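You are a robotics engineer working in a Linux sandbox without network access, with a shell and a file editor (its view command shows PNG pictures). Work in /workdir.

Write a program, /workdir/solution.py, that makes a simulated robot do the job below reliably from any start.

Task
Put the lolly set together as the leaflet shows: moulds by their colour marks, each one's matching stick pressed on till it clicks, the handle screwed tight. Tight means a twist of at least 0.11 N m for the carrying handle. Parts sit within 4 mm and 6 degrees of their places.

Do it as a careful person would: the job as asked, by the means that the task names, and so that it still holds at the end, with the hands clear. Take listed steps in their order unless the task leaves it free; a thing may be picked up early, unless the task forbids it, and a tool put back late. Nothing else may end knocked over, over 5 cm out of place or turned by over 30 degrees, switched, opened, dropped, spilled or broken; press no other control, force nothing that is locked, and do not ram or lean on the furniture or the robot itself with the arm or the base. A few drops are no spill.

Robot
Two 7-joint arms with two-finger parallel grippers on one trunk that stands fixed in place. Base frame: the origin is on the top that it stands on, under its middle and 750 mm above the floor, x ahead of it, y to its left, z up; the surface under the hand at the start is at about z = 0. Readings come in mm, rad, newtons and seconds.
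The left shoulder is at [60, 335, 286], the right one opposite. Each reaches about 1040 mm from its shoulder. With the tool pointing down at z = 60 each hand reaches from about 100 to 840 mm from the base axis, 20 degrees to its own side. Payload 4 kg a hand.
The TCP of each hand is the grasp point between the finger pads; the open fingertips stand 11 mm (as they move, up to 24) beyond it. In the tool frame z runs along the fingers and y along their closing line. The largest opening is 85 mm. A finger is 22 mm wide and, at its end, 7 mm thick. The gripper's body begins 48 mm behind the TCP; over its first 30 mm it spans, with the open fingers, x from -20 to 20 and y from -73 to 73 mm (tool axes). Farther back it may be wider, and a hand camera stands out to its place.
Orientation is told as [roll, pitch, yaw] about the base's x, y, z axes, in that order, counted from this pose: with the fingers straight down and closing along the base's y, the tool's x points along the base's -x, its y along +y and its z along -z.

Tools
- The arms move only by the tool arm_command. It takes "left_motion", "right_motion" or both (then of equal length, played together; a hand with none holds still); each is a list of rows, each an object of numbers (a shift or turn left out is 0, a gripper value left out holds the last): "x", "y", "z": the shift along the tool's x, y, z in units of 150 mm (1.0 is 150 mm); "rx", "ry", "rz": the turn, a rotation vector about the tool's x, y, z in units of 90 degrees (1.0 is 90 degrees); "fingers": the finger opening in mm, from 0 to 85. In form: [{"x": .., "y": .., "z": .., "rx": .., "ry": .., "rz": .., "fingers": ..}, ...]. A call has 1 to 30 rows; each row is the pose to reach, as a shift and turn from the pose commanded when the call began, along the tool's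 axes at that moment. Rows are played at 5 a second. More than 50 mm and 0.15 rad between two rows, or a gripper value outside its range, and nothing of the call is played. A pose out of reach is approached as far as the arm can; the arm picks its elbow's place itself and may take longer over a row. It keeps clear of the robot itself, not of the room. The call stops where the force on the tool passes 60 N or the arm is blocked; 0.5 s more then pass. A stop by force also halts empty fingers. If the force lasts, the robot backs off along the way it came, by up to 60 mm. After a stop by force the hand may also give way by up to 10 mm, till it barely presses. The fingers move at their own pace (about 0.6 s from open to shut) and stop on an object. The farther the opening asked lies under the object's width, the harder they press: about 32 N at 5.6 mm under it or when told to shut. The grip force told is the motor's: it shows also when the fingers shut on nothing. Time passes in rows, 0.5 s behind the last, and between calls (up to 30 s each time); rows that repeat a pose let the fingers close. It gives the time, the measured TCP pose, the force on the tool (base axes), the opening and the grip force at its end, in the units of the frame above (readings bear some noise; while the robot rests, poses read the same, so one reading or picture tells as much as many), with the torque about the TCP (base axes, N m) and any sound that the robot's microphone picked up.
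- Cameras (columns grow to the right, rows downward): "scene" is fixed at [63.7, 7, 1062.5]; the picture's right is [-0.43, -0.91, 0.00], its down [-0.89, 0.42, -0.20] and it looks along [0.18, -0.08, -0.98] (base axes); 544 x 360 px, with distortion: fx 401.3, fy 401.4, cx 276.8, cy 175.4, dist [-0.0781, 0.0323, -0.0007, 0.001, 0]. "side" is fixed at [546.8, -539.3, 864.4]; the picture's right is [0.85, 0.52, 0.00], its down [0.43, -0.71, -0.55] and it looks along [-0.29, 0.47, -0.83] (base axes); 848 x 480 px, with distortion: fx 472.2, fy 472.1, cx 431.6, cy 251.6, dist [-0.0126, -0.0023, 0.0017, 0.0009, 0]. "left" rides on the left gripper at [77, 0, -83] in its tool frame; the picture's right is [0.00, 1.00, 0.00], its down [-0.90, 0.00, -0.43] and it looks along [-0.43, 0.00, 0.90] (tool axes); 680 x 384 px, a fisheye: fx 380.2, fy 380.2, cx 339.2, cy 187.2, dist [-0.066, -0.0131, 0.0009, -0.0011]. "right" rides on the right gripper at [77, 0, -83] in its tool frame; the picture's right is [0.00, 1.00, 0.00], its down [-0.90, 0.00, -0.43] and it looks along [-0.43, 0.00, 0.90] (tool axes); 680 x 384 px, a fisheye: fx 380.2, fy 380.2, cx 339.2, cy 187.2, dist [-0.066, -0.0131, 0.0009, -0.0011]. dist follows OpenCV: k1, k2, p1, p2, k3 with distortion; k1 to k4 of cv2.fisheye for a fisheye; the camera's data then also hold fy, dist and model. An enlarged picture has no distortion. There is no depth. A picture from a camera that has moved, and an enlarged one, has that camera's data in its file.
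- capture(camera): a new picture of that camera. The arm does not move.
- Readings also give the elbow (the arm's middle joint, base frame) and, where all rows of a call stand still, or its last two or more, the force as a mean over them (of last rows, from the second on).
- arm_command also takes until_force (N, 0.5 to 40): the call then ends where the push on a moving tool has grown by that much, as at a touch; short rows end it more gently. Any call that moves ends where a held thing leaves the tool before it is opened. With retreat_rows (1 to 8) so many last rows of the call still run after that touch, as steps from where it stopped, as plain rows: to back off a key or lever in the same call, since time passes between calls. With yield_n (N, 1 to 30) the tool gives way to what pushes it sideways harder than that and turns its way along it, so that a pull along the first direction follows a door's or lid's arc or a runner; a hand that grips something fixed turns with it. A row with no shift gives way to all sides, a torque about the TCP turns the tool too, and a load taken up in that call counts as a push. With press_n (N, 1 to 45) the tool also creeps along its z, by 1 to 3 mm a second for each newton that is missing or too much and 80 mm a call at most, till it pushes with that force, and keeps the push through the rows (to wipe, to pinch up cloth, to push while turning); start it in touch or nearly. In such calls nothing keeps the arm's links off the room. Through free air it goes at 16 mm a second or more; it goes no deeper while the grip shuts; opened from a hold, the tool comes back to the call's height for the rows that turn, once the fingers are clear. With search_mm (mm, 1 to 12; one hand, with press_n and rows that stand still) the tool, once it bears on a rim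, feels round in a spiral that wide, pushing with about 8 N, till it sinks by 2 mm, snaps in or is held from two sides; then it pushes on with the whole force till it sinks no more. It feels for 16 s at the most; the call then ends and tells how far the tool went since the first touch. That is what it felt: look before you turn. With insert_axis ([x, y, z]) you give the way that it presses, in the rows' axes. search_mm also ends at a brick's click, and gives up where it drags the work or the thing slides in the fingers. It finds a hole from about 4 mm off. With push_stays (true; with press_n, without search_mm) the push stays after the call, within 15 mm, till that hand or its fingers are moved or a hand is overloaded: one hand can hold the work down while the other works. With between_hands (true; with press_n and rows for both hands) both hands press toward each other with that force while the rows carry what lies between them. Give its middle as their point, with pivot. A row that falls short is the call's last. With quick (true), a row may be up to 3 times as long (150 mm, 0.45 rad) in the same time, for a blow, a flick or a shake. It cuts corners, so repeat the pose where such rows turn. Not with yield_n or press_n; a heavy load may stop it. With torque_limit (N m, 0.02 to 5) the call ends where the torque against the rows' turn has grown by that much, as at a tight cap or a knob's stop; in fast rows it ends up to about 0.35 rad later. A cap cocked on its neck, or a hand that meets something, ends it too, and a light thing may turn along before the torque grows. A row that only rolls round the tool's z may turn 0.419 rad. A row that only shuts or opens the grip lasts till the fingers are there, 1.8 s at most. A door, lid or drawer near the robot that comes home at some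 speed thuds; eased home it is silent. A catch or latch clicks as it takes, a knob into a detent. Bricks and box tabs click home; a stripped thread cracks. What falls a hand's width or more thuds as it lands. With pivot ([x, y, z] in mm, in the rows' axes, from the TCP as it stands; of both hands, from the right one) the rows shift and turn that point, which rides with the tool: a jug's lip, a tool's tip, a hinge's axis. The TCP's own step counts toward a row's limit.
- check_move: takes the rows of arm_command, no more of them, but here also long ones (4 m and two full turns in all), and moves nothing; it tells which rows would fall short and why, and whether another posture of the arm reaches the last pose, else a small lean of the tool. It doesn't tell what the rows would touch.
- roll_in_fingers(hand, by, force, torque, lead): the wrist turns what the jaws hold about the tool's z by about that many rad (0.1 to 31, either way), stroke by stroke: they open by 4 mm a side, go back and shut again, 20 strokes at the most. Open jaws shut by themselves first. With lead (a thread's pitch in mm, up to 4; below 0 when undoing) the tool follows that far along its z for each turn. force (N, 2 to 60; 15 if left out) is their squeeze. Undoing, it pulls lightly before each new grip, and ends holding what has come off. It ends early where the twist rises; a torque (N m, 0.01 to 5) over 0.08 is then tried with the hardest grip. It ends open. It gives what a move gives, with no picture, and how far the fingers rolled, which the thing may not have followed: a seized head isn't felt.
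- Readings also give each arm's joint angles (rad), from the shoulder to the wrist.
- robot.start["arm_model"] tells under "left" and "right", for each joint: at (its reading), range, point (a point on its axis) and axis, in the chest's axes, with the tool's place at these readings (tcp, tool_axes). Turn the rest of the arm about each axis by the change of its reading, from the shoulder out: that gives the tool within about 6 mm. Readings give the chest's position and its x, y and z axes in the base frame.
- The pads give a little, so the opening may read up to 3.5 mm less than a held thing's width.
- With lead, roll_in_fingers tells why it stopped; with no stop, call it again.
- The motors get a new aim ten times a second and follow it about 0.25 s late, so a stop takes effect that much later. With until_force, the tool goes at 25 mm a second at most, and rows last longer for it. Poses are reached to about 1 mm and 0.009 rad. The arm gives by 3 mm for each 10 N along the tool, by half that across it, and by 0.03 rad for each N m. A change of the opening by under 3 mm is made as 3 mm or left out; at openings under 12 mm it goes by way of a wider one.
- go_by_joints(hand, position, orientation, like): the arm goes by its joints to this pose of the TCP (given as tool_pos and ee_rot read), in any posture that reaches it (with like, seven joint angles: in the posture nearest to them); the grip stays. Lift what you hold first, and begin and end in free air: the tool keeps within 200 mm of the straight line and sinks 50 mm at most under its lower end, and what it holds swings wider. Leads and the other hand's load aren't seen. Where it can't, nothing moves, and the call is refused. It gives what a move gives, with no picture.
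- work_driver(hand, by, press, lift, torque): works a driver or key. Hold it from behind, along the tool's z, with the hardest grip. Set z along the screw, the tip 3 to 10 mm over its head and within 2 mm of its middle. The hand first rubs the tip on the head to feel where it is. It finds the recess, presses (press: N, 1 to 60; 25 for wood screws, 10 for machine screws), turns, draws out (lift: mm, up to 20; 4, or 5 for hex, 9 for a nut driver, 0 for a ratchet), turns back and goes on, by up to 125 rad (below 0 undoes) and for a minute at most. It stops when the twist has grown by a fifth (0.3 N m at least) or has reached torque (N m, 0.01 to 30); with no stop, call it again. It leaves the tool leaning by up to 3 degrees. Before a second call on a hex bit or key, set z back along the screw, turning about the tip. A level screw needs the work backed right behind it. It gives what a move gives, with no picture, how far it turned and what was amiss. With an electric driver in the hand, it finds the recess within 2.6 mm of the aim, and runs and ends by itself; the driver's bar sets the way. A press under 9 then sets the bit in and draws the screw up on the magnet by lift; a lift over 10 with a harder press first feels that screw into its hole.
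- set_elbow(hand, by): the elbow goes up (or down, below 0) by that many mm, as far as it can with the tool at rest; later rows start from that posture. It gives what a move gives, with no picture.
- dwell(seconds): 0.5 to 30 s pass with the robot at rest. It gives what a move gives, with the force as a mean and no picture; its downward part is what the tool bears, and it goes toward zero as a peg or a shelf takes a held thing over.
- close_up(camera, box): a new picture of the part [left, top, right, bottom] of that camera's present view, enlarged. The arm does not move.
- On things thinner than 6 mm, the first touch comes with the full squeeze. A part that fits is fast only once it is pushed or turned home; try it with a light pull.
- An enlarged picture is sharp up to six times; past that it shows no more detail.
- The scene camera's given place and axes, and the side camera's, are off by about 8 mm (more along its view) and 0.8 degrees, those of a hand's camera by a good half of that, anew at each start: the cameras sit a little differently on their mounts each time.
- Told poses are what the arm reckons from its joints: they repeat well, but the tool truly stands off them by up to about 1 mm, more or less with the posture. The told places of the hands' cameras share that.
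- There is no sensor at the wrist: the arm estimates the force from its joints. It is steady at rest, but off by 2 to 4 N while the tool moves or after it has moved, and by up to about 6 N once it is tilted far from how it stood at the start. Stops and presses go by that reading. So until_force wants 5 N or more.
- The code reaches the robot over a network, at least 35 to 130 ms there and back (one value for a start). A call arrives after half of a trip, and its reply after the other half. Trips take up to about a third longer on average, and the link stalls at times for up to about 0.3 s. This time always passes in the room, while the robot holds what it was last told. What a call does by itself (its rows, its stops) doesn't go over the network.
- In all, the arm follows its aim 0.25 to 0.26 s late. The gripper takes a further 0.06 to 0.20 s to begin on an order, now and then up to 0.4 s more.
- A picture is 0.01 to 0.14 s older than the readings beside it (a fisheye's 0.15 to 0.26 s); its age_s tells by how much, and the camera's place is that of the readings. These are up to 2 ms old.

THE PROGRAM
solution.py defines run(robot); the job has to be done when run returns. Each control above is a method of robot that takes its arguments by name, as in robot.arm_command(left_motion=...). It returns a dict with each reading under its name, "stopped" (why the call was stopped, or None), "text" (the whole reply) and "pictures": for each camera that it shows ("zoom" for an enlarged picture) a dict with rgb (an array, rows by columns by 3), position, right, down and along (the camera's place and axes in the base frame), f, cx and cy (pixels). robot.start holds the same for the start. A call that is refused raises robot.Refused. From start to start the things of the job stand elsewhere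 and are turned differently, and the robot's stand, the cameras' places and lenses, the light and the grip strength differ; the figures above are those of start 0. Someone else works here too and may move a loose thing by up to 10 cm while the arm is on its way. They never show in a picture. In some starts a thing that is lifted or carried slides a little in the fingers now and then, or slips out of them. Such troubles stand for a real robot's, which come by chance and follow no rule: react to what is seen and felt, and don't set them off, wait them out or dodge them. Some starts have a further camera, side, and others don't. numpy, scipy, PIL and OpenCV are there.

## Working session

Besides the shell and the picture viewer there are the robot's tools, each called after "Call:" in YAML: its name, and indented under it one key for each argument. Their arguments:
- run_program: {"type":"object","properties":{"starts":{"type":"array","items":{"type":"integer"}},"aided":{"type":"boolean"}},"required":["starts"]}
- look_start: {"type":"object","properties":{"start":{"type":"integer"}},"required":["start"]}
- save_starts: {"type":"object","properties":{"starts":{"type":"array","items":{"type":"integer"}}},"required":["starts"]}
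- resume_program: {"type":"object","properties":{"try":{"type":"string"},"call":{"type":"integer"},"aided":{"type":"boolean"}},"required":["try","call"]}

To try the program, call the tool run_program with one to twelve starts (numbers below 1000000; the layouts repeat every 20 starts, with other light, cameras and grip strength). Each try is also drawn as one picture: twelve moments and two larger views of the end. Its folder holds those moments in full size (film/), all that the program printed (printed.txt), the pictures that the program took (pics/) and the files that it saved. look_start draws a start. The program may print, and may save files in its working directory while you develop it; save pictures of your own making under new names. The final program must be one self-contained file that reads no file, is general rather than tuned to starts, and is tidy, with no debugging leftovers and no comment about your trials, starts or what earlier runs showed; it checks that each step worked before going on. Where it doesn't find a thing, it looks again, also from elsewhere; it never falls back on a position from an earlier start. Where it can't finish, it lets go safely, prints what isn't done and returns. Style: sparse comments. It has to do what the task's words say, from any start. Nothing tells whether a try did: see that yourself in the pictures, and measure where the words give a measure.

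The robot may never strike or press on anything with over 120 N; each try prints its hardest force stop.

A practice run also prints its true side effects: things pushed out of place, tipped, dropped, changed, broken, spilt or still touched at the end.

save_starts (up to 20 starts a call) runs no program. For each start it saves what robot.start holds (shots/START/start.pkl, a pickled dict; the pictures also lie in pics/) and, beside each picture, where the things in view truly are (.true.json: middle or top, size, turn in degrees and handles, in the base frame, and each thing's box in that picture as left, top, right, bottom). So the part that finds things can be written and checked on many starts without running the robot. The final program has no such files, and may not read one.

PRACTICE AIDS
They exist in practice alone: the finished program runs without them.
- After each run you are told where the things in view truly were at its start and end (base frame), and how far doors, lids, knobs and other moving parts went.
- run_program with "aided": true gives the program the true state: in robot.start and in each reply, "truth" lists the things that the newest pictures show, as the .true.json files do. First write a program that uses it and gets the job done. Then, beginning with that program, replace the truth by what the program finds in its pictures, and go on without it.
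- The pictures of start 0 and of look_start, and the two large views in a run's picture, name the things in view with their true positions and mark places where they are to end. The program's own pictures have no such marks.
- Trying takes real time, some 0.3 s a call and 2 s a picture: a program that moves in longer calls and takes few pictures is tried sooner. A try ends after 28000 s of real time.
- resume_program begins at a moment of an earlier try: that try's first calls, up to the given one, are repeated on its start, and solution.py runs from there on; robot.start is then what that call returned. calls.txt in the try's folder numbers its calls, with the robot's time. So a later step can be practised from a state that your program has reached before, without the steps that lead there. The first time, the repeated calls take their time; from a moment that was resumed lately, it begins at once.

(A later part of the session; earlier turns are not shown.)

```bash
cd /workdir && cat src/g_plan.py dev_tail.py dev.py lg pv.py x_off.py
```

```text
# ---------------------------------------------------------------- choosing grips

Grip = namedtuple('Grip', 'pose width cost final')  # pose: of the tool, in the part's frame; final: fit for putting it in


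def grip_pose(along, heading, pitch, depth, width):
    """The fingertips reach depth beyond the point of the part's axis that lies at along."""
    return shift(z=along) @ pointing(heading, pitch) @ shift(z=depth - fingertip(width))


@cache
def grips_for(kind):
    grips = []
    for heading, pitch in product((0, 90, 180, 270), range(-150, 151, 10)):
        broad, aside, choices = heading % 180 == 0, abs(pitch) >= 40, []
        if kind == 'mould':
            for along, depth in product((76, 62, 48, 34, 20, 10) if aside else (76,), (9, 5, 1)):
                width = np.interp(along, (0, 85), (17.2, 24) if broad else (35.2, 43.8))
                final = along == 76 and abs(pitch) <= 50
                cost = 0.12 * (9 - depth) + (0.8 * (not broad) if final else 0.02 * abs(along - 36) + 2 * (along > 50))
                choices.append((along, depth, width, cost, final))
        elif kind == 'stick':
            lowest = 7 + 11 * abs(np.sin(np.radians(pitch))) + 12 * np.cos(np.radians(pitch))
            if broad and abs(pitch) <= 50:
                choices.append((lowest, 12, 7, 0, True))
            if aside:
                choices += [(32, depth, 7 if broad else 22, 3.5 - 0.15 * depth, False) for depth in (7, 3)]
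            if abs(pitch) >= 70 and not broad:
                choices += [(along, depth, 12, 1.2 - 0.15 * depth, False) for along in (-24, -34) for depth in (8, 5, 3)]
        else:
            if pitch == 0:
                choices.append((115, 9, 32, 0, True))
            if aside:
                choices += [(along, depth, 12, 0.15 * (9 - depth) + 0.03 * abs(along - 76), False)
                            for along in (84, 76, 66, 56, 46) for depth in (9, 6, 3)]
        grips += [Grip(grip_pose(along, heading, pitch, depth, width), width, cost, final)
                  for along, depth, width, cost, final in choices]
    return grips


def skin(piece, spacing):
    """Points spread over a convex piece's surface."""
    points = [piece]
    for a, b, c in piece[ConvexHull(piece).simplices]:
        steps = np.linspace(0, 1, int(max(norm(b - a), norm(c - a), norm(c - b)) / spacing * 1.5) + 2)
        uv = grid(steps, steps).reshape(-1, 2)
        points.append(a + uv[uv.sum(1) <= 1.001] @ (b - a, c - a))
    points = np.vstack(points)
    return points[np.unique(np.round(points / spacing), axis=0, return_index=True)[1]]


@cache
def gripper_skin(gap):
    """Points on the fingertips, on the linkages, and on the rest of the hand."""
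    pieces = fingers(gap)
    return [np.vstack([skin(piece, spacing) for piece in group]) for group, spacing in ((pieces[:2], 4), (pieces[2:], 8), (WRIST, 16))]


class Relief:
    """The heights of all that is on the table, widened by several margins."""
    CELL, CORNER = 1.5, np.array([-150, -900])
    MARGINS, WEIGHTS = (1.5, 4, 8, 14, 22, 32), (30, 4, 1.2, 0.4)

    def __init__(self, points, pieces):
        heights = np.zeros((1200, 700), np.float32)
        for piece in sorted(pieces, key=lambda piece: piece[:, 2].max()):
            fill(heights, (piece[:, :2] - self.CORNER) / self.CELL, piece[:, 2].max())
        np.maximum.at(heights, self.cells(points), points[:, 2])
        disks = [cv2.getStructuringElement(cv2.MORPH_ELLIPSE, (2 * round(m / self.CELL) + 1,) * 2) for m in self.MARGINS]
        self.heights, self.widened = heights, [cv2.dilate(heights, disk) for disk in disks]

    def cells(self, points):
        index = np.clip(np.round((points[:, :2] - self.CORNER) / self.CELL).astype(int), 0, (699, 1199))
        return index[:, 1], index[:, 0]

    def crowding(self, T, gap):
        """0 where the hand has room to spare, over 10 where it would touch something."""
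        cost = 0.0
        for first, points in enumerate(gripper_skin(round(gap))):
            points = apply(T, points)
            cells = self.cells(points)
            depths = [(heights[cells] - points[:, 2]).max() + self.MARGINS[first] for heights in self.widened[first:first + 4]]
            cost = max(cost, ramp(np.array(depths), 0, 4) @ self.WEIGHTS)
        return cost


def effort(hand, T):
    """What it costs this hand to come down into the pose."""
    worst = max(strain(hand, shift(z=rise) @ T) for rise in (0, max(0, TRAVEL - T[2, 3])))
    lean = angle(T[:3, 2], DOWN)
    across = -SIDE[hand] * T[1, 3]
    return 1.5 * worst + 50 * (worst > 1) + (lean / 32) ** 2 + 0.3 * ramp(across, -100, 100) + 4 * ramp(across, 170, 300)


def way_out(T):
    """The most upward direction in which the open fingers slide off what they hold."""
    way = -DOWN - T[2, 1] * T[:3, 1]
    return way / norm(way)


def placing(hand, grip, width, seats, relief):
    """The cheapest of the seats for a part held in this grip, with its cost."""
    costs = [effort(hand, seat @ grip) + relief.crowding(seat @ grip, width + 6) / 3 for seat in seats]
    return min(costs), seats[int(np.argmin(costs))]


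def choose_grip(part, T, seats, relief):
    """Cost, hand, grip and finger opening of the best way to pick the part up from pose T."""
    options = []
    for grip in part.grips:
        tool = T @ grip.pose
        slope = abs(90 - angle(tool[:3, 1], DOWN))
        if angle(tool[:3, 2], DOWN) < 62 and slope < 50:
            options += [(grip.cost + effort(hand, tool) + (slope / 30) ** 2, hand, grip) for hand in HANDS]
    best = np.inf, None, None, None
    for cost, hand, grip in sorted(options, key=lambda option: option[0]):
        if cost >= min(best[0], 40):
            break
        cost += 1.5 * sum(hand == other and apart(grip.pose, tried, np.eye(3) * 40) < 12 for other, tried in part.failed)
        cost += min(placing(hand, grip.pose, grip.width, seats, relief)[0], 7) if grip.final else 4
        for spare, dearer in ((26, 0), (14, 0.4), (7, 1.5)):
            total = cost + dearer + relief.crowding(T @ grip.pose, grip.width + spare)
            if total < best[0]:
                best = total, hand, grip, grip.width + spare
    return best


def choose_handover(giver, part, seats, relief):
    """The giver's pose and the other hand's grip for passing the part over."""
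    taker, given = OTHER[giver], inverse(part.held)
    body = np.vstack(gripper_skin(round(part.width + 14)))
    best = 30, None, None
    for grip in part.grips:
        a, b = given[:3, 2], grip.pose[:3, 2]
        if not 55 < angle(a, b) < 150 or grip.cost + 6 * (not grip.final) >= best[0]:
            continue
        room = distance(fingers(grip.width + 20) + WRIST, apply(inverse(grip.pose) @ given, body)).min()
        if room < 3:
            continue
        cost = grip.cost + 3 * ramp(room, 12, 3)
        cost += min(placing(taker, grip.pose, grip.width, seats, relief)[0], 9) if grip.final else 6
        down, across = (a + b) / norm(a + b), (b - a) / norm(b - a) * SIDE[giver]
        level = pose(np.array([np.cross(down, across), across, -down])) @ shift(*-apply(given, (0, 0, 15)))
        for x, yaw, forward, sideways in product((330, 380), (0, -30, 30), (0, -25, 25), (0, -20, 20)):
            T = shift(x, 0, TRAVEL - 10) @ turn('z', yaw) @ turn('y', forward) @ turn('x', sideways) @ level
            worst = max(strain(giver, T @ given), strain(taker, T @ grip.pose), strain(taker, T @ grip.pose @ shift(z=-60)),
                        strain(giver, T @ given @ shift(z=-60)))
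            total = cost + 2 * worst + 50 * (worst > 1) + (abs(yaw) + abs(forward) + abs(sideways) + x - 330) / 200
            if total < best[0]:
                best = total, T @ given, grip
    if best[1] is None:
        raise Setback(f'the {part.name} cannot be passed from hand to hand')
    return best[1:]


class Part:
    def __init__(self, kind, colour=None):
        self.kind, self.colour, self.name = kind, colour, f'{colour} {kind}' if colour else kind
        self.shape = {'mould': MOULD, 'stick': STICK, 'handle': HANDLE}[kind]
        self.looks = {'mould': (colour, 'dark'), 'stick': colour, 'handle': 'plain'}[kind]
        self.points, self.grips = np.vstack(self.shape), grips_for(kind)
        self.pose = None                           # in the base frame, while it is not in a hand
        self.hand = self.held = self.width = None  # while it is: which one, its pose in the tool frame, the opening
        self.last_seen, self.failed, self.done = None, [], False

    def pieces(self):
        return [] if self.pose is None else [apply(self.pose, piece) for piece in solid(self.shape)]

    def stands(self):
        return self.pose is not None and tilt(self.pose) < 1

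    def facing(self, T, direction):
        """A round part's pose, spun about its axis so that its x points as near to direction as it can."""
        x, y, _ = np.asarray(direction) @ T[:3, :3]
        return T @ turn('z', np.degrees(np.arctan2(y, x))) if self.kind == 'handle' else T

    def rest_at(self, T):
        self.hand = self.pose = None
        if T is not None:
            self.pose = shift(z=max(0, -apply(T, self.points)[:, 2].min())) @ self.facing(T, -DOWN)
            self.last_seen = apply(T, self.points).mean(0)

    def lose(self, where):
        self.hand, self.pose, self.last_seen = None, None, where

    def hold(self, hand, held, width):
        """The shutting fingers square the part up and centre it between them."""
        side = max((held[:3, k] * way for k in (0, 1) for way in (1, -1)), key=lambda axis: axis[1])
        held = nudged(held, np.r_[0, 0, 0, swing(side, (0, 1, 0))], PAD)
        self.hand, self.held, self.width, self.pose = hand, shift(y=-held[1, 3]) @ held, width, None

    def fit_to_place(self):
        pitch, along = angle(self.held[:3, 2], DOWN), apply(inverse(self.held), PAD)[2]
        if self.kind == 'stick':
            return pitch < 60 and along > 0 and self.width < 11
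        return pitch < 60 and along > 64 if self.kind == 'mould' else pitch < 12 and along > 105



# ======== dev only
import pickle,time,traceback,builtins,os,sys
_log=open('log.txt','w',buffering=1)
def log(*a): _log.write(' '.join(map(str,a))+'\n')
def print(*a): log('PRINT',*a); builtins.print(*a)
np.set_printoptions(suppress=True,precision=1,linewidth=200)
def desc(T):
    return 'None' if T is None else '%s yaw %.1f tilt %.1f'%(T[:3,3].round(1),np.degrees(np.arctan2(T[1,0],T[0,0])),tilt(T))
_skip=('tool_pos','ee_rot','contact_force','ft_torque','finger_gap','grip_force','joint angles','elbow','chest','time:','joints allow','mean force','stopped')
class Rec:
    def __init__(s,r): s._r=r; s.start=r.start; s.Refused=r.Refused; s.n=0; s.last=r.start; s.f=open('rec.pkl','wb'); pickle.dump(r.start,s.f); s.truth=None
    def __getattr__(s,name):
        def f(**kw):
            s.n+=1
            try: r=getattr(s._r,name)(**kw)
            except s.Refused as e:
                log('#%d'%s.n,name,'REFUSED',e); pickle.dump((name,kw,str(e)),s.f); s.f.flush(); raise
            q=dict(r); q['pictures']={c:{k:v for k,v in p.items() if k!='rgb'} for c,p in r['pictures'].items()}
            pickle.dump((name,kw,q),s.f); s.f.flush()
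            if name=='close_up':
                log('#%d'%s.n,'pic',kw['camera'][0]); s.truth=r.get('truth')
            elif name=='check_move': log('#%d'%s.n,r['text'])
            else:
                s.last=r
                hs=[h for h in HANDS if h+'_motion' in kw or kw.get('hand')==h] or HANDS
                log('#%d'%s.n,'t%.0f'%r['time'],' '.join('%s=%s'%(k[:5],len(v) if k.endswith('motion') else v) for k,v in kw.items()),*['%s F%s g%s/%.0f'%(r[h+'_tool_pos'],np.round(r[h+'_contact_force']).astype(int).tolist(),r[h+'_finger_gap'],r[h+'_grip_force']) for h in hs],'STOP '+str(r['stopped']).split('; the commanded')[0].replace('the force on the tool changed by as much as was asked','touch') if r['stopped'] else '','|'.join(l for l in r['text'].split('\n') if not any(k in l for k in _skip)))
            return r
        return f
_R=[None]; _J=[None]; _F=[0]
def _true(name):
    for t in _R[0].truth or []:
        if all(w in t['name'] for w in name.split()): return 'TRUE %s yaw %s tilt %s'%(t['centre'],t['yaw'],t['tilt'])
    return ''
def _where(j,p):
    T=j.arms.tool(p.hand)@p.held if p.hand else p.pose
    return 'None' if T is None else desc(T@shift(z={'mould':42.5,'stick':-7,'handle':62.5}[p.kind]))
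_fit=fit
def fit(*a,**k):
    r=_fit(*a,**k); _F[0]=r[1]; return r
_sf=open('state.pkl','wb')
def _wrap(name):
    f=getattr(Job,name)
    def g(j,*a,**k):
        p=next((x for x in a if isinstance(x,Part)),None); t=time.process_time(); before=p.held if p is not None and p.hand else None
        if name=='install': log('==',p.name)
        pickle.dump((_R[0].n,name,p and p.name,j.arms.mounts,j.stand,j.colours,j.racks+j.boards,j.clutter if name=='pick' else None,[{k:v for k,v in vars(q).items() if k not in('grips','shape','points')} for q in j.parts]),_sf); _sf.flush()
        r='EXC'
        try:
            r=f(j,*a,**k); return r
        finally:
            if name not in('install','pick'):
                d=''
                if name in('look_in_hand','show') and p.hand: D=shift(z=-12)@p.held@inverse(before)@shift(z=12); d='d%s r%s'%(D[:3,3],np.degrees(rotvec(D)))
                log('  ',name,p.name if p and name=='search' else '',(round(float(r),1) if isinstance(r,float) else r) if isinstance(r,(bool,float,str,np.bool_)) else '','q%.2f'%_F[0],_where(j,p) if p else desc(j.stand),d,_true(p.name if p else 'stand') if name!='search' else '','cpu%.0f'%(time.process_time()-t) if time.process_time()-t>2 else '')
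    setattr(Job,name,g)
for _n in('install','pick','search','take_stock','track_stand','look_at','look_in_hand','show','sits'): _wrap(_n)
_cg=choose_grip
def choose_grip(part,T,*a):
    r=_cg(part,T,*a)
    if T is part.pose: log('   grip',*(['%.1f %s w%.0f+%.0f lean%.0f z%.0f final%d'%(r[0],r[1],r[2].width,r[3]-r[2].width,angle((T@r[2].pose)[:3,2],DOWN),apply(r[2].pose,(0,0,15))[2],r[2].final)] if r[1] else ['none']))
    return r
_run=run
def run(robot):
    _R[0]=Rec(robot)
    try: _run(_R[0])
    except Exception: log(traceback.format_exc()); raise
    finally: log('cpu',time.process_time())
import glob,pickle,time,sys
for _f in sorted(glob.glob('/workdir/src/*.py')): exec(compile(open(_f).read(),_f,'exec'))
from PIL import Image
from truths import truth
np.set_printoptions(suppress=True,precision=2,linewidth=200)
def loadv(f,mounts):
    p=pickle.load(open(f,'rb')); v=View(p,mounts[p['hand']],p['read'][p['hand']+'_finger_gap']); v.name=f.split('/')[-1][:-4]; v.hand=p['hand']; v.p={k:x for k,x in p.items() if k!='rgb'}; return v
def desc(T):
    return '%s yaw %.1f tilt %.1f'%(T[:3,3].round(1),np.degrees(np.arctan2(T[1,0],T[0,0])),tilt(T))
def draw(view,items,crop=None,size=None,pad=25):
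    im=np.clip(view.rgb,0,255).astype('u1').copy(); o=np.zeros(2); k=1
    if crop is not None:
        uv=view.project(crop); c=(uv.min(0)+uv.max(0))/2; r=np.ptp(uv,axis=0).max()/2+pad; o=c-r; k=(size or 400)/(2*r)
        im=cv2.warpAffine(im,np.array([[k,0,-k*o[0]],[0,k,-k*o[1]]]),(size or 400,)*2,flags=cv2.INTER_CUBIC)
    for shape,T in items:
        for u in outline(shape,T,view,spacing=6/k)[1]: cv2.circle(im,tuple(np.round((u-o)*k*16).astype(int)),14,(0,255,255),-1,cv2.LINE_AA,4)
    return im
def save(ims,cols,f='/workdir/pics/m.png'):
    ims=list(ims)
    while len(ims)%cols: ims.append(ims[0]*0)
    Image.fromarray(np.vstack([np.hstack(ims[i:i+cols]) for i in range(0,len(ims),cols)])).save(f)
def setup(s,run='005'):
    m={h:np.eye(4) for h in HANDS}; D=f'/workdir/runs/{run}_start{s}/'
    sv=[loadv(f,m) for f in sorted(glob.glob(D+'s[lr]?.pkl'))]
    T,c=max((spot_stand(v) for v in sv[:3]),key=lambda r:len(r[1])); c=[c[k] for k in range(6)]
    S={h:calibrate([v for v in sv if v.hand==h],T,c) for h in HANDS}
    return m,S,c,sv,D
import json,os
def _all(f):
    f=open(f,'rb'); L=[]
    try:
        while 1: L.append(pickle.load(f))
    except Exception: return L
class Run:
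    """Run('009_start1'): .view(n) picture of call n, .job(n) state at the last wrapped step that began at or before call n, .tool(n,h), .true(n,name)"""
    def __init__(s,name):
        s.d=f'/workdir/runs/{name}/'; s.L=_all(s.d+'rec.pkl'); s.S=_all(s.d+'state.pkl'); s.mounts=s.S[-1][3] if s.S else {h:np.eye(4) for h in HANDS}
        s.pic=dict(zip([k for k in range(1,len(s.L)) if s.L[k][0]=='close_up' and not isinstance(s.L[k][2],str)],sorted(glob.glob(s.d+'pics/*zoom.png'),key=lambda f:int(f.split('/')[-1].split('_')[0]))))
    def read(s,n):
        n=min(n,len(s.L)-1)
        while n and (isinstance(s.L[n][2],str) or 'left_tool_pos' not in s.L[n][2]): n-=1
        return s.L[n][2] if n else s.L[0]
    def tool(s,n,h):
        r=s.read(n); return pose(Rotation.from_euler('xyz',r[h+'_ee_rot']).as_matrix()@TOOL_AT_REST,r[h+'_tool_pos'])
    def view(s,n):
        h=s.L[n][1]['camera']; v=View({**s.L[n][2]['pictures']['zoom'],'rgb':np.array(Image.open(s.pic[n]).convert('RGB'))},s.mounts[h],s.read(n)[h+'_finger_gap']); v.hand=h; v.n=n; return v
    def true(s,n,name): return [(t['name'],t['centre'],t['yaw'],t['tilt']) for t in s.L[n][2].get('truth') or [] if all(w in t['name'] for w in name.split())]
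    def job(s,n,step=None):
        class Rb: start=s.L[0]
        j=Job(Rb); j.arms.readings=s.read(n); j.arms.mounts=s.mounts
        for e in s.S:
            if e[0]>n: break
            if e[7] is not None: j.clutter=e[7]
            if step and e[1]!=step: continue
            j.stand,j.colours,j.racks=e[4:7]
            for p,d in zip(j.parts,e[8]): vars(p).update(d)
            j.part=next((p for p in j.parts if p.name==e[2]),None)
        j.by={p.name:p for p in j.parts}; return j
#!/bin/sh
# lg run from-pattern nlines
grep -m1 -A"$3" -- "$2" /workdir/runs/$1/log.txt | grep -v ' pic ' | sed -e 's/stopped in row//; s/ (\(left\|right\) hand)//; s/  */ /g; s/\.0\b//g' | cut -c1-190
from dev import *
# pv.py size run:n,n run:n
ims=[]
for a in sys.argv[2:]:
    r,ns=a.split(':'); R=Run(r)
    for n in ns.split(','):
        im=np.array(Image.open(R.pic[int(n)]).convert('RGB').resize((int(sys.argv[1]),)*2)); cv2.putText(im,r[9:]+':'+n,(3,14),0,.5,(255,255,0),1); ims.append(im)
save(ims,min(len(ims),1600//int(sys.argv[1])))
_lu=Job.line_up
_offs={'yellow':shift(2),'orange':shift(-3),'red':shift(4.5),'purple':shift(0,2),'blue':shift(0,-3),'green':turn('y',5)}
def _lu2(j,p,h):
    s=_lu(j,p,h)
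    if p.kind=='stick' and p.colour in _offs:
        s=s@_offs.pop(p.colour); log('OFFSET'); j.arms.move(p.hand,shift(z=110)@s@inverse(p.held))
    return s
Job.line_up=_lu2
_pr=Arms.press
def _pr2(a,h,*x,**k):
    a.look(h); log('TRUTH',[(t['name'][::13],t['centre'],t['yaw'],t['tilt']) for t in _R[0].truth if 'lolly' in t['name'] and norm(t['centre'][:2]-a.tool(h)[:2,3])<25])
    r=_pr(a,h,*x,**k); return r
Arms.press=_pr2
```

```bash
cd /workdir && cat src/h_job.py
```

```text
# ---------------------------------------------------------------- the job

SEAT_HEIGHT = {'mould': 8.0, 'stick': 93.0, 'handle': 59.5}
THREAD_START, PITCH, TIGHT = 65.5, 2.0, 0.17
REST = {hand: shift(380, 400 * SIDE[hand], 330) @ pointing(0) for hand in HANDS}


def camera_at(place, heading, pitch):
    attitude = pointing(heading, pitch)
    return shift(*(place - apply(attitude, CAMERA[:3, 3]))) @ attitude


class Job:
    def __init__(self, robot):
        self.arms = Arms(robot)
        self.parts = [Part(kind, colour) for kind in ('mould', 'stick') for colour in COLOURS] + [Part('handle')]
        self.stand = self.colours = None
        self.clutter, self.racks, self.boards = np.zeros((0, 3)), [], []

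    # ---- what is where

    def pieces(self, but=None):
        return [piece for part in self.parts if part is not but for piece in part.pieces()]

    def furniture(self):
        return self.racks + [apply(self.stand, piece) for piece in STAND]

    def relief(self, but):
        return Relief(self.clutter, self.boards + self.furniture() + self.pieces(but))

    def seats(self, part):
        if part.kind == 'handle':
            return [self.stand @ shift(z=SEAT_HEIGHT['handle']) @ turn('z', yaw) for yaw in range(0, 360, 30)]
        row, column = PLACES[self.colours.index(part.colour)]
        return [self.stand @ shift(32 * row, 68 * column, SEAT_HEIGHT[part.kind]) @ turn('z', yaw) for yaw in (90, -90)]

    def seat_near(self, part, T):
        return max(self.seats(part), key=lambda seat: seat[:3, 0] @ T[:3, 0])

    def reach(self, hand, goal, fingers=None):
        """Takes one hand to goal, with the other one out of its way."""
        other = OTHER[hand]
        rest = shift(y=SIDE[other] * np.clip(SIDE[other] * goal[1, 3] - 60, 0, 330)) @ REST[other]
        if SIDE[other] * (rest[1, 3] - self.arms.tool(other)[1, 3]) > 25 or self.arms.tool(other)[2, 3] < TRAVEL:
            self.arms.travel({other: rest})
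        self.arms.travel({hand: goal}, fingers)

    def sweep(self, offset):
        """Pictures of the whole table from both hands."""
        views = []
        stops = [(380 - 50 * (-1) ** k, 220 - 110 * k, 530, 12) for k in range(5)] + [(410, 130 * k, 510, 40) for k in (-1.5, -0.5, 0.5, 1.5)]
        for x, y, z, pitch in stops:
            self.arms.travel({hand: camera_at(np.array([x, y + 280 * SIDE[hand], z]) + offset, 0, pitch) for hand in HANDS}, 85)
            views += [self.arms.look(hand) for hand in HANDS]
        return views

    def circle(self, hand, target, spread, size):
        """Pictures of one place from three sides."""
        views, outward = [], np.degrees(np.arctan2(target[1] - 331 * SIDE[hand], target[0] - 60))
        for heading, pitch, far in ((-spread, 0, 330), (0, 20, 370), (spread, 0, 330)):
            poses = [aimed(pointing(outward + heading + more, pitch + lean), target, far + farther)
                     for more, lean, farther in product((0, 25, -25), (0, 12, -12, 24), (0, 60, 120))]
            self.reach(hand, min(poses, key=lambda T: strain(hand, T) + max(0, TRAVEL - T[2, 3]) / 10), 85)
            views.append(self.arms.look(hand, target + ring(size, size, 0)))
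        return views

    def move_stand(self, T):
        for part in self.parts:
            if part.done:
                part.pose = T @ inverse(self.stand) @ part.pose
        self.stand = T

    def set_up(self):
        for offset in ((0, 0, 0), (30, 50, 30), (-20, -50, 60)):
            views = self.sweep(offset)
            stand, colours = max(map(spot_stand, views), key=lambda found: len(found[1]))
            if len(set(colours.values())) < len(COLOURS):
                continue
            self.colours = [colours[k] for k in range(len(MARKS))]
            try:
                for hand in HANDS:
                    close = self.circle(hand, apply(stand, (0, 0, DECK)), 110, 110)
                    far = [view for view in views if view.mount is close[0].mount and view.shows(apply(stand, np.vstack(MARKS))).all()]
                    self.stand = calibrate(close + far, stand, self.colours)
            except Setback:
                continue
            return self.take_stock(views)
        raise Setback('the stand was not found')

    def search(self, part, views):
        if part.kind == 'handle':
            T = find_handle(views)
        else:
            known = [piece for other in self.parts if other is not part and other.colour == part.colour for piece in other.pieces()]
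            T = find_coloured(part.kind, part.colour, views, known + [apply(self.stand, MARKS[self.colours.index(part.colour)])])
        part.rest_at(T)

    def take_stock(self, views):
        for part in self.parts[::-1]:
            if not part.done:
                self.search(part, [view for view in views if view.place[0, 2] < 0])
        self.racks = self.racks or [apply(part.pose, RACK) for part in self.parts if part.kind == 'stick' and part.stands()]
        self.clutter, self.boards = find_clutter(views, self.furniture() + self.pieces()), find_boards(views)

    def track_stand(self, views):
        """Follows the stand by its marks; False if they are not about where they were."""
        views = [view.without(self.pieces() + self.in_hands()) for view in views]
        spotted = [spot_stand(view)[0] for view in views]
        for guess in [self.stand] + [T for T in spotted if T is not None]:
            T = fit(MARKS, self.colours, guess, views, reach=8, trust=FLAT)[0]
            T, share = fit(MARKS, self.colours, T, views, reach=2, trust=FLAT)
            if share > 0.6 and sum(view.shows(apply(T, np.vstack(MARKS))).sum() for view in views) >= 4:
                self.move_stand(T)
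                return True
        return False

    def refind_stand(self, hand):
        for heading, pitch in ((0, 15), (-90, 15), (-160, 10)):
            self.reach(hand, aimed(pointing(heading * SIDE[hand], pitch), apply(self.stand, (0, 0, DECK)), 430))
            if self.track_stand([self.arms.look(hand)]):
                return
        raise Setback('the stand is not to be seen')

    def refind(self, part):
        hand = 'left' if part.last_seen[1] > 0 else 'right'
        views = self.circle(hand, np.r_[part.last_seen[:2], 40], 70, 170)
        self.track_stand(views)
        self.search(part, views)
        if part.pose is None:
            views = self.sweep(np.array([15, 25, 10]) * (len(part.failed) % 3 - 1))
            self.track_stand(nearest_views(views, self.stand[:3, 3]))
            self.take_stock(views)
        if part.pose is None:
            raise Setback(f'the {part.name} was not found')

    def in_hands(self):
        return [apply(self.arms.tool(part.hand) @ part.held, piece) for part in self.parts if part.hand for piece in solid(part.shape)]

    # ---- picking up

    def look_at(self, hand, part):
        """Corrects a loose part's pose from close by; returns how far off it was."""
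        shape = STICK_TOP if part.kind == 'stick' and part.stands() else part.shape
        trust = (15, 15, 3, 0.01, 0.01, 20) if part.stands() else (15, 15, 2, 5, 5, 20)
        views = [self.arms.look(hand, apply(part.pose, np.vstack(shape)))]
        T = fit(shape, part.looks, part.pose, views, reach=4 if part.kind == 'handle' else 7, trust=trust)[0]
        T, share = fit(shape, part.looks, T, views, reach=2, trust=trust)
        share = share * plainness(T, views) if part.kind == 'handle' else share - stray(shape, part.colour, T, views)
        off = apart(T, part.pose, part.points)
        part.rest_at(T if share > 0.45 else None)
        if part.pose is None:
            raise Setback(f'the {part.name} is no longer where it was')
        return off

    def take(self, hand, part, T, width):
        """Shuts the fingers on the part at pose T."""
        self.arms.grip(hand, 0)
        if not max(3, width - 6) < self.arms.gap(hand) < width + 5:
            raise Setback(f'the fingers did not get hold of the {part.name}')
        part.hold(hand, inverse(self.arms.tool(hand)) @ T, self.arms.gap(hand))

    def pick(self, part):
        for _ in range(3):
            cost, hand, grip, opening = choose_grip(part, part.pose, self.seats(part), self.relief(part))
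            if cost > 22:
                raise Setback(f'there is no room to grip the {part.name}')
            goal = part.pose @ grip.pose
            self.reach(hand, shift(*(60 * way_out(goal))) @ goal, opening)
            if self.look_at(hand, part) < 9:
                break
        part.failed.append((hand, grip.pose))
        goal = part.pose @ grip.pose
        out = way_out(goal)
        self.arms.move(hand, shift(*(42 * out)) @ goal)
        if self.arms.feel(hand, goal, 7):
            if norm(self.arms.tool(hand)[:3, 3] - goal[:3, 3]) > 6:
                raise Setback(f'the hand met something on its way to the {part.name}')
            self.arms.move(hand, shift(*(2 * out)) @ self.arms.tool(hand))
        self.take(hand, part, part.pose, grip.width)
        self.arms.move(hand, shift(*(25 * out)) @ goal, shift(*(25 * out - 50 * DOWN)) @ goal, step=12)

    def check_hold(self, part):
        if self.arms.gap(part.hand) < max(2.5, part.width / 3):
            raise Setback(f'the {part.name} slipped out of the fingers')

    def fit_in_hand(self, part, T, views, reach, trust):
        axes = self.arms.tool(part.hand)[:3, :3]
        return fit(part.shape, part.looks, T, views, reach, trust, axes, apply(inverse(part.held), PAD))

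    def view_in_hand(self, hand, part, margin):
        view = self.arms.look(hand, grown(apply(self.arms.tool(part.hand) @ part.held, part.points), margin))
        return view.without([piece for other in self.parts if other.colour == part.colour for piece in other.pieces()])

    def look_in_hand(self, part):
        """Whether the hand's own camera shows the part sitting in the fingers as reckoned."""
        self.check_hold(part)
        tool = self.arms.tool(part.hand)
        T, share = self.fit_in_hand(part, tool @ part.held, [self.view_in_hand(part.hand, part, 0)], 3, (1, 1, 1, 1, 1, 1))
        if share < 0.78 or apart(T, tool @ part.held, part.points) > (2 if part.kind == 'stick' else 3):
            return False
        part.held = inverse(tool) @ T
        return True

    def show(self, part):
        """Holds the part up to the other hand's camera to measure how it sits in the fingers."""
        hand, other = part.hand, OTHER[part.hand]
        self.reach(hand, shift(340, 70 * SIDE[hand], TRAVEL) @ pointing(0))
        tool = self.arms.tool(hand)
        self.arms.travel({other: aimed(pointing(90 * SIDE[other], -45), apply(tool @ part.held, part.points).mean(0), 320)}, 85)
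        self.check_hold(part)
        side = self.view_in_hand(other, part, 15).without([apply(tool, grown(piece, 2)) for piece in fingers(part.width) + WRIST])
        own, found = self.view_in_hand(hand, part, 8), []
        for (x, z), pitch in product(((0, 0), (0, 9), (0, -9), (9, 0), (-9, 0)), (0, 12, -12, 26, -26, 45, -45)):
            T = tool @ nudged(part.held, np.r_[x, 0, z, 0, np.radians(pitch), 0], PAD)
            found.append(self.fit_in_hand(part, T, [side], 7, (15, 0.1, 15, 0.1, 20, 0.1)))
            if found[-1][1] > 0.85:
                break
        T, share = self.fit_in_hand(part, max(found, key=lambda f: f[1])[0], [side, own], 3, (3, 1.5, 3, 2, 3, 2))
        if share > 0.5:
            part.held = inverse(tool) @ T
        self.arms.travel({other: REST[other]})

    def hand_over(self, part):
        giver, taker = part.hand, OTHER[part.hand]
        seats, relief = self.seats(part), self.relief(part)
        self.show(part)
        offer, grip = choose_handover(giver, part, seats, relief)
        goal = offer @ part.held @ grip.pose
        self.arms.travel({giver: offer})
        self.arms.travel({taker: goal @ shift(z=-150)}, grip.width + 20)
        self.arms.move(taker, goal @ shift(z=-45), step=25)
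        self.check_hold(part)
        tool = self.arms.tool(giver)
        T = tool @ part.held
        view = self.arms.look(taker, apply(T, part.points))
        view = view.without([apply(tool, piece) for piece in fingers(part.width)])
        for reach in (5, 2):
            T, share = fit(part.shape, part.looks, T, [view], reach, (2, 2, 2, 2, 2, 2))
        goal = (T if share > 0.5 else tool @ part.held) @ grip.pose
        self.arms.move(taker, goal @ shift(z=-35))
        try:
            if self.arms.feel(taker, goal, 7) and norm(self.arms.tool(taker)[:3, 3] - goal[:3, 3]) > 5:
                raise Setback(f'the other hand met something on its way to the {part.name}')
            self.take(taker, part, goal @ inverse(grip.pose), grip.width)
        finally:
            free = OTHER[part.hand]
            self.arms.grip(free, min(85, max(self.arms.gap(free), 20) + 14))
            self.arms.move(free, self.arms.tool(free) @ shift(z=-70), step=20)
            self.arms.move(free, shift(y=90 * SIDE[free]) @ self.arms.tool(free), REST[free])

    # ---- putting in

    def line_up(self, part, height):
        """Brings the part over its seat with its lower end at that height, and looks; returns the seat."""
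        hand, shown = part.hand, False
        for _ in range(5):
            seat = placing(hand, inverse(part.held), part.width, self.seats(part), self.relief(part))[1]
            over = shift(z=height - apply(seat, part.points)[:, 2].min())
            goal = over @ seat @ inverse(part.held)
            if norm((goal - self.arms.tool(hand))[:2, 3]) < 25 and apart(goal, self.arms.tool(hand), np.eye(3) * 100) < 100:
                self.arms.move(hand, goal, step=20)
            else:
                self.reach(hand, goal)
            if not self.look_in_hand(part) and not shown:
                self.show(part)
                shown = True
                continue
            if not self.track_stand([self.arms.look(hand)]):
                self.refind_stand(hand)
                continue
            seat = self.seat_near(part, seat)
            if apart(over @ seat, self.arms.tool(hand) @ part.held, part.points) < 12:
                self.arms.move(hand, over @ seat @ inverse(part.held))
                return seat
        raise Setback(f'the {part.name} could not be lined up with its place')

    def height(self, part):
        """How far the held part is above its seat."""
        return (self.arms.tool(part.hand) @ part.held)[2, 3] - SEAT_HEIGHT[part.kind]

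    def let_go(self, part):
        hand, tool = part.hand, self.arms.tool(part.hand)
        self.arms.grip(hand, part.width + (9 if part.kind == 'mould' else 16))
        part.rest_at(tool @ part.held)
        self.arms.move(hand, shift(z=60) @ tool, step=15)

    def sits(self, part, views):
        """Whether the pictures show the part in its seat."""
        seat = self.seats(part)[0]
        shape, looks = {'mould': (MOULD[1:], 'dark'), 'stick': (STICK_TOP, part.colour), 'handle': (HANDLE[2:], 'plain')}[part.kind]
        T, share = fit(shape, looks, seat, views, 3, (1.5, 1.5, 0.5, 0.5, 0.5, 2))
        return share > 0.45 and apart(T, seat, np.vstack(shape)) < 4

    def put_mould(self, part):
        seat = self.line_up(part, 108)
        self.arms.feel(part.hand, shift(z=-4) @ seat @ inverse(part.held), 8)
        self.check_hold(part)
        if self.height(part) > 4:
            raise Setback(f'the {part.name} did not go down into its place')

    def put_stick(self, part):
        seat = self.line_up(part, 152)
        if self.arms.feel(part.hand, shift(z=45) @ seat @ inverse(part.held), 8) and self.height(part) > 54:
            raise Setback(f'the {part.name} missed its mould')
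        self.arms.sounds()
        self.arms.feel(part.hand, shift(z=-8) @ seat @ inverse(part.held), 16)
        for force in (20, 32):
            if 'snap' in self.arms.sounds():
                return
            self.arms.press(part.hand, force, search_mm=5)
        if 'snap' in self.arms.sounds():
            return
        raise Setback(f'the {part.name} did not click')

    def put_handle(self, part):
        hand = part.hand
        self.line_up(part, 152)
        seat = self.line_up(part, BOSS + 10)
        self.arms.feel(hand, seat @ inverse(part.held), 6)
        self.check_hold(part)
        for _ in range(3):
            reply = self.arms.call('roll_in_fingers', hand=hand, by=31, lead=PITCH, torque=TIGHT)
            if 'torque asked for' in (reply['stopped'] or ''):
                return
        raise Setback('the handle did not get tight')

    def install(self, part):
        if not part.hand:
            if part.pose is None:
                self.refind(part)
            self.pick(part)
        else:
            self.show(part)
        for _ in range(3):
            if part.fit_to_place() and placing(part.hand, inverse(part.held), part.width, self.seats(part), self.relief(part))[0] < 9:
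                break
            self.hand_over(part)
        hand = part.hand
        {'mould': self.put_mould, 'stick': self.put_stick, 'handle': self.put_handle}[part.kind](part)
        self.let_go(part)
        views = [self.arms.look(hand)]
        self.track_stand(views)
        if not self.sits(part, views):
            part.rest_at(None)
            raise Setback(f'the {part.name} is not seen in its place')
        part.pose, part.done = self.seats(part)[0], True

    def back_off(self):
        for part in self.parts:
            if part.hand and self.arms.gap(part.hand) < max(2.5, part.width / 3):
                part.lose(self.arms.tool(part.hand)[:3, 3])
        for hand in HANDS:
            tool = self.arms.tool(hand)
            if not any(part.hand == hand for part in self.parts) and self.arms.readings[f'{hand}_grip_force'] > 3:
                self.arms.grip(hand, self.arms.gap(hand) + 8)
            if tool[2, 3] < TRAVEL - 20:
                self.arms.move(hand, shift(z=TRAVEL - tool[2, 3]) @ tool, step=20)

    def work(self):
        self.set_up()
        for part in self.parts:
            for _ in range(4):
                try:
                    self.install(part)
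                    break
                except Setback as setback:
                    print(setback)
                    self.back_off()
            if part.hand:
                return


def run(robot):
    job = Job(robot)
    job.work()
    job.back_off()
    job.arms.travel(REST)
    left = [part.name for part in job.parts if not part.done]
    print('Not done: ' + ', '.join(left) if left else 'The lolly set is put together.')
```

```bash
cd /workdir && cp -r src bak/src_ctx3 && ./lg 010_start3 '== yellow stick' 175
```

```text
== yellow stick
 grip 3.6 right w7+26 lean40 z21 final1
#146 t303 left_=16 [380.1, 399.9, 330.6] F[0, -2, 1] g32.8/0 
#147 t308 right=21 [220, -313.6, 172.5] F[0, -4, 2] g32.8/0 
 look_at 3 q0.94 [ 220.3 -319.7 75.4] yaw 90.9 tilt 0 TRUE [220, -320, 75] yaw -89 tilt 0 
#149 t309 right=2 [220.3, -311.7, 156.4] F[0, 0, 1] g32.8/0 
#150 t312 right=11 until=7 [220.3, -312.4, 115.7] F[-3, -2, 0] g32.8/0 
#151 t314 right=2 [220.4, -312.4, 115.7] F[-2, -2, 0] g7.9/27 
#152 t316 right=9 [219.7, -311.3, 189.7] F[0, -2, 1] g7.9/28 
#153 t317 right=20 [219.8, -311.3, 260.7] F[-1, -2, 1] g0/23 STOP 3: the held thing left the tool 
PRINT a part slipped out of the fingers
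#154 t319 right=2 [219.9, -311.4, 260.8] F[-1, -1, -1] g7.9/0 
#155 t320 right=3 [219.3, -311.2, 285.1] F[-1, -2, -1] g7.9/0 
== yellow stick
#156 t323 right=14 [243.1, -354.9, 297.6] F[-1, 1, 0] g84.8/0 
#157 t326 right=13 [261.5, -392.6, 309.3] F[-3, 0, 0] g84.8/0 
#159 t330 right=13 [211.1, -312.1, 303.1] F[1, -2, 1] g84.8/0 
#161 t333 right=13 [240.7, -222.9, 309.2] F[0, 0, 0] g84.8/0 
 track_stand True q0.89 [286.5 17. 0. ] yaw -0 tilt 0 TRUE [288, 19, 35] yaw -90 tilt 0 
 search yellow stick q0.96 [ 221.4 -335.6 75.1] yaw 86.6 tilt 0 
 grip 4 right w7+26 lean40 z21 final1
#163 t338 right=16 [228.8, -291.7, 295.2] F[0, -1, 1] g33.1/0 
#164 t341 right=16 [221.4, -343.7, 174.4] F[1, 1, 2] g33.1/0 
 look_at 1 q0.76 [ 221.3 -335.7 75.6] yaw 85 tilt 0 TRUE [220, -335, 75] yaw -94 tilt 0 
#166 t343 right=2 [221.1, -343.2, 157.6] F[1, 0, 3] g33.1/0 
#167 t346 right=11 until=7 [220.5, -343.5, 114.7] F[1, 1, 4] g33.1/0 
#168 t347 right=2 [220.3, -343.5, 114.7] F[0, 1, 4] g7.9/28 
#169 t350 right=9 [220.3, -344.2, 190.6] F[0, 0, 2] g7.9/28 
#170 t353 right=12 [318.5, -58.7, 243.1] F[0, -1, 3] g7.9/28 
 look_in_hand True q0.99 [318.9 -50.7 203.9] yaw 89.2 tilt 0.5 d[-0.3 -0.3 0.4] r[0.6 0.3 0.3] TRUE [318, -51, 204] yaw -90 tilt 1 
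 track_stand True q0.97 [288.7 18.2 0. ] yaw -0 tilt 0 TRUE [288, 19, 35] yaw -90 tilt 0 
#173 t354 right=2 [321.6, -58.1, 243.8] F[-1, -1, 3] g7.9/28 
OFFSET
#174 t355 right=2 [319.7, -56.7, 234.8] F[2, 0, 3] g7.9/28 
#175 t360 right=13 until=8 [321, -55.7, 170.7] F[0, 1, 3] g7.9/27 
#176 t363 right=12 until=16 [321.1, -56.3, 125.8] F[-1, 0, 4] g7.9/28 STOP 11: touch heard: snap
#177 t364 right=2 [321.2, -56.2, 125.8] F[0, 0, 3] g23.9/0 
#178 t366 right=6 [320.6, -56.2, 186.1] F[0, 1, 2] g23.9/0 
 track_stand True q0.97 [288.2 18.3 0. ] yaw 0 tilt 0 TRUE [288, 19, 35] yaw -90 tilt 0 
 sits True q0.66 [321.2 -47.6 86.7] yaw 90.3 tilt 0.4 TRUE [320, -49, 86] yaw -89 tilt 1 
== orange stick
 grip 2.1 left w7+26 lean30 z20 final1
#180 t371 right=21 [380.1, -399.9, 329.4] F[-1, 0, 1] g23.9/0 
#181 t376 left_=19 [231.3, 312.1, 173.7] F[0, 0, 0] g32.8/0 
 look_at 2.4 q0.89 [231.2 317.3 75.3] yaw 98.7 tilt 0 TRUE [231, 319, 75] yaw -81 tilt 0 
#183 t377 left_=2 [231.9, 311.9, 157.6] F[-1, 0, 2] g32.8/0 
#184 t380 left_=11 until=7 [232.5, 311.8, 115.6] F[0, 0, 3] g32.8/0 
#185 t382 left_=2 [232.6, 311.7, 115.6] F[0, 0, 3] g7.9/28 
#186 t384 left_=9 [232.5, 310.8, 189.5] F[-1, 0, 0] g7.9/28 
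#187 t389 left_=18 [276.5, 167.7, 285.4] F[0, 1, 2] g7.9/28 
#188 t393 left_=17 [320.5, 25.2, 244.7] F[0, -2, 1] g7.9/28 
 look_in_hand True q0.93 [320.3 18.6 204.8] yaw -89.9 tilt 0.1 d[-0.9 -0.2 -0. ] r[-0. -0.2 0.1] TRUE [320, 18, 204] yaw 90 tilt 0 
 track_stand True q0.82 [287.9 17.9 0. ] yaw -0.3 tilt 0 TRUE [288, 19, 35] yaw -90 tilt 0 
#191 t394 left_=2 [320.1, 23.4, 244.8] F[0, -1, 0] g7.9/27 
OFFSET
#192 t395 left_=2 [320.3, 28, 236.5] F[0, -1, 0] g7.9/28 
#193 t399 left_=13 until=8 [319.8, 26.4, 170.7] F[1, -1, 1] g7.9/28 
#194 t403 left_=12 until=16 [320.7, 26.4, 126.5] F[1, -1, 2] g7.9/28 STOP 12: touch heard: snap
#195 t404 left_=2 [320.7, 26.5, 126.5] F[1, -1, 1] g23.9/0 
#196 t406 left_=6 [320.4, 26.9, 186.7] F[0, -1, -3] g23.9/0 
 track_stand True q0.97 [288. 18. 0.] yaw -0.3 tilt 0 TRUE [288, 19, 35] yaw -90 tilt 0 
 sits True q0.78 [320.5 19.4 86.7] yaw -90.4 tilt 0.6 TRUE [320, 18, 86] yaw 90 tilt 0 
== red stick
 grip 0.4 left w7+26 lean10 z18 final1
#198 t411 left_=18 [278.3, 142.9, 284.5] F[1, -2, 1] g32.8/0 
#199 t415 left_=17 [241.4, 245.1, 172.7] F[1, -1, 1] g32.8/0 
 look_at 1.2 q0.98 [241.5 246.9 74.6] yaw 98.6 tilt 0 TRUE [241, 248, 75] yaw -81 tilt 0 
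#201 t416 left_=2 [242.2, 245.3, 156.7] F[0, 0, 1] g32.8/0 
#202 t420 left_=11 until=7 [242.3, 244.7, 113.9] F[0, -2, 1] g32.8/0 
#203 t421 left_=2 [242.4, 244.6, 113.9] F[0, -2, 1] g7.9/28 
#204 t424 left_=9 [241.6, 244.7, 189.3] F[0, -1, 0] g7.9/28 
#205 t427 left_=15 [279.9, 171, 284.8] F[0, 0, 1] g7.9/28 
#206 t431 left_=15 [319.5, 87.5, 244.6] F[-1, -1, 1] g7.9/28 
 look_in_hand True q0.98 [319.6 84.1 205.6] yaw -90.3 tilt 0.1 d[-1.1 0.1 -0.1] r[-0.1 -0. 0. ] TRUE [319, 85, 206] yaw 90 tilt 0 
 track_stand True q0.94 [288.2 17.8 0. ] yaw -0.3 tilt 0 TRUE [288, 19, 35] yaw -90 tilt 0 
#209 t432 left_=2 [320.4, 89, 244.2] F[-1, -2, 1] g7.9/28 
OFFSET
#210 t433 left_=2 [320.1, 85.1, 234.3] F[0, -1, 2] g7.9/28 
#211 t438 left_=13 until=8 [320.6, 84, 170.5] F[1, -1, 3] g7.9/27 
#212 t441 left_=12 until=16 [320.7, 83.3, 130.9] F[1, -2, 2] g7.9/28 STOP 9: touch 
TRUTH [('rl', [321, 86, 50], 91, 0), ('rc', [321, 80, 92], 90, 1)]
#214 t453 left_=5 press=20 inser=[0.19082252441973235, -0.0029448692434054374, 0.9816201362641355] searc=5 [322, 89.8, 125.1] F[0, 0, 3] g7.9/28 STOP 5: it sank and bears again, or is held f
#215 t454 left_=2 [322, 89.8, 125] F[1, -1, 1] g23.9/0 
#216 t456 left_=6 [322, 90.1, 184.6] F[0, -1, 0] g23.9/0 
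 track_stand True q0.89 [287.9 17.6 0. ] yaw -0.2 tilt 0 TRUE [288, 19, 35] yaw -90 tilt 0 
 sits True q0.77 [321.8 86.3 86.1] yaw -90.4 tilt 0.5 TRUE [320, 87, 86] yaw 90 tilt 0 
== purple stick
 grip 0.9 right w7+26 lean20 z19 final1
#218 t460 left_=17 [380.2, 400.3, 329.8] F[0, -3, 0] g23.9/0 
#219 t465 right=19 [220, -245.7, 174.5] F[0, -1, 1] g32.8/0 
 look_at 1.8 q0.92 [ 219.4 -248.6 75.7] yaw 91 tilt 0 TRUE [219, -248, 75] yaw -89 tilt 0 
#221 t466 right=2 [218.7, -243.7, 158] F[-1, -2, 3] g32.8/0 
#222 t469 right=11 until=7 [219.8, -244.4, 115.7] F[0, -2, 2] g32.8/0 
#223 t471 right=2 [219.8, -244.4, 115.7] F[0, -2, 2] g7.9/28 
#224 t473 right=9 [219, -244.4, 191.4] F[0, -1, 0] g7.9/28 
#225 t476 right=10 [256.5, -46.1, 245.3] F[0, 0, 1] g7.9/28 
 look_in_hand True q0.98 [256.4 -50.8 205.2] yaw 89.5 tilt 0.2 d[-0.3 -0.1 0.3] r[ 0. -0.1 0. ] TRUE [256, -50, 205] yaw -90 tilt 0 
 track_stand True q0.99 [287.2 17.7 0. ] yaw -0 tilt 0 TRUE [288, 19, 35] yaw -90 tilt 0 
#228 t477 right=2 [255.5, -46.4, 245] F[0, -1, 0] g7.9/28 
OFFSET
#229 t478 right=2 [253.2, -46.5, 236] F[1, -2, 2] g7.9/28 
#230 t482 right=13 until=8 [253.1, -45.1, 171] F[0, -2, 0] g7.9/28 
#231 t486 right=12 until=16 [253.7, -45.5, 132.1] F[0, 0, 1] g7.9/28 STOP 9: touch 
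TRUTH [('pm', [255, -49, 51], -90, 0), ('ps', [253, -49, 92], -90, 0)]
#233 t489 right=5 press=20 inser=[0.3400781505051083, 0.0018807931012427004, 0.9403952967589404] searc=5 [253.6, -44, 126.7] F[0, -2, 4] g7.9/28 STOP 5: it sank and bears again, or is held f
#234 t490 right=2 [253.6, -44, 126.6] F[0, -2, 2] g23.9/0 
#235 t492 right=6 [253.8, -44, 186.6] F[0, -1, 2] g23.9/0 
 track_stand True q0.99 [287.3 17.8 0. ] yaw -0.1 tilt 0 TRUE [288, 19, 35] yaw -90 tilt 0 
 sits True q0.82 [253.7 -49. 86.6] yaw 90 tilt 0.7 TRUE [254, -48, 86] yaw -90 tilt 0 
== blue stick
 grip 2.3 left w7+26 lean30 z20 final1
#237 t497 right=19 [380.5, -399.9, 330.3] F[0, 0, 0] g23.9/0 
#238 t502 left_=21 [218.8, 395.5, 173.8] F[1, -2, 0] g32.8/0 
 look_at 2.3 q0.88 [220.2 390.4 75.4] yaw 98.7 tilt 0 TRUE [220, 390, 75] yaw -81 tilt 0 
#240 t503 left_=2 [219.6, 395.6, 157.5] F[1, -1, 0] g32.8/0 
#241 t506 left_=11 until=7 [219.2, 397, 115.5] F[2, -1, 2] g32.8/0 
#242 t508 left_=2 [219.3, 397, 115.5] F[1, -1, 1] g7.9/28 
#243 t510 left_=9 [219.2, 396.6, 190.9] F[1, -2, -2] g7.9/28 
#244 t515 left_=19 [236.3, 209.8, 285.2] F[0, 1, 0] g7.9/27 
#245 t519 left_=19 [255.4, 11.4, 244] F[0, 1, 0] g7.9/28 
 look_in_hand True q1.00 [255.3 17.8 203.2] yaw -90.7 tilt 0.2 d[0.7 0.1 0.5] r[0.1 0.1 0.3] TRUE [255, 18, 204] yaw 90 tilt 0 
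 track_stand True q0.98 [287.6 17.4 0. ] yaw -0.3 tilt 0 TRUE [288, 19, 35] yaw -90 tilt 0 
#248 t520 left_=2 [255.5, 11.4, 246.5] F[0, 0, -1] g7.9/28 
OFFSET
#249 t521 left_=2 [253.2, 11.2, 237] F[1, -1, 1] g7.9/28 
#250 t526 left_=13 until=8 [252, 10.7, 171.7] F[0, 1, 2] g7.9/28 
#251 t529 left_=12 until=16 [252.8, 10.7, 132.3] F[0, 1, 4] g7.9/28 STOP 9: touch 
TRUTH [('bu', [255, 18, 50], 90, 0), ('bi', [252, 18, 92], 90, 0)]
#253 t538 left_=5 press=20 inser=[0.500347430269914, -0.004329105571418246, 0.8658138990956687] searc=5 [257.3, 9.9, 126.4] F[0, 0, 3] g7.9/28 STOP 5: it sank and bears again, or is held fro
#254 t539 left_=2 [257.3, 9.9, 126.3] F[0, 0, 1] g23.9/0 
#255 t541 left_=6 [256.8, 10.3, 186.5] F[0, 0, 0] g23.9/0 
 track_stand True q0.97 [287.9 17.5 0. ] yaw -0.3 tilt 0 TRUE [288, 19, 35] yaw -90 tilt 0 
 sits True q0.73 [256.9 16.6 85.6] yaw -90.5 tilt 0.8 TRUE [256, 18, 86] yaw 90 tilt 0 
== green stick
 grip 1.9 right w7+26 lean20 z19 final1
#257 t546 left_=20 [380.1, 399.8, 330.5] F[-1, -2, 0] g23.9/0 
#258 t550 right=19 [221.8, -397.6, 174.9] F[0, 0, 2] g32.8/0 
 look_at 1.3 q0.86 [ 221.7 -392.2 74.6] yaw 90.9 tilt 0 TRUE [221, -392, 75] yaw -89 tilt 0 
#260 t551 right=2 [221.5, -395.8, 156.9] F[0, 0, 2] g32.8/0 
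#261 t555 right=11 until=7 [222.4, -396.4, 114.9] F[-1, -1, 2] g32.8/0 
#262 t556 right=2 [222.4, -396.4, 114.9] F[-1, 0, 2] g7.9/28 
#263 t558 right=9 [221.4, -396.7, 190] F[1, -2, 2] g7.9/28 
#264 t560 left_=2 [379.5, 429.6, 330.2] F[-1, -2, 1] g23.9/0 
#265 t564 right=17 [238.1, -161.2, 284.6] F[0, -2, 2] g7.9/28 
#266 t568 right=17 [256.9, 89.9, 245.4] F[1, -2, 2] g7.9/28 
 look_in_hand True q0.99 [256.8 84.6 205.7] yaw -90.7 tilt 0.3 d[-1.3 -0.3 -0.2] r[0.2 0.1 0.2] TRUE [257, 85, 205] yaw 90 tilt 0 
```

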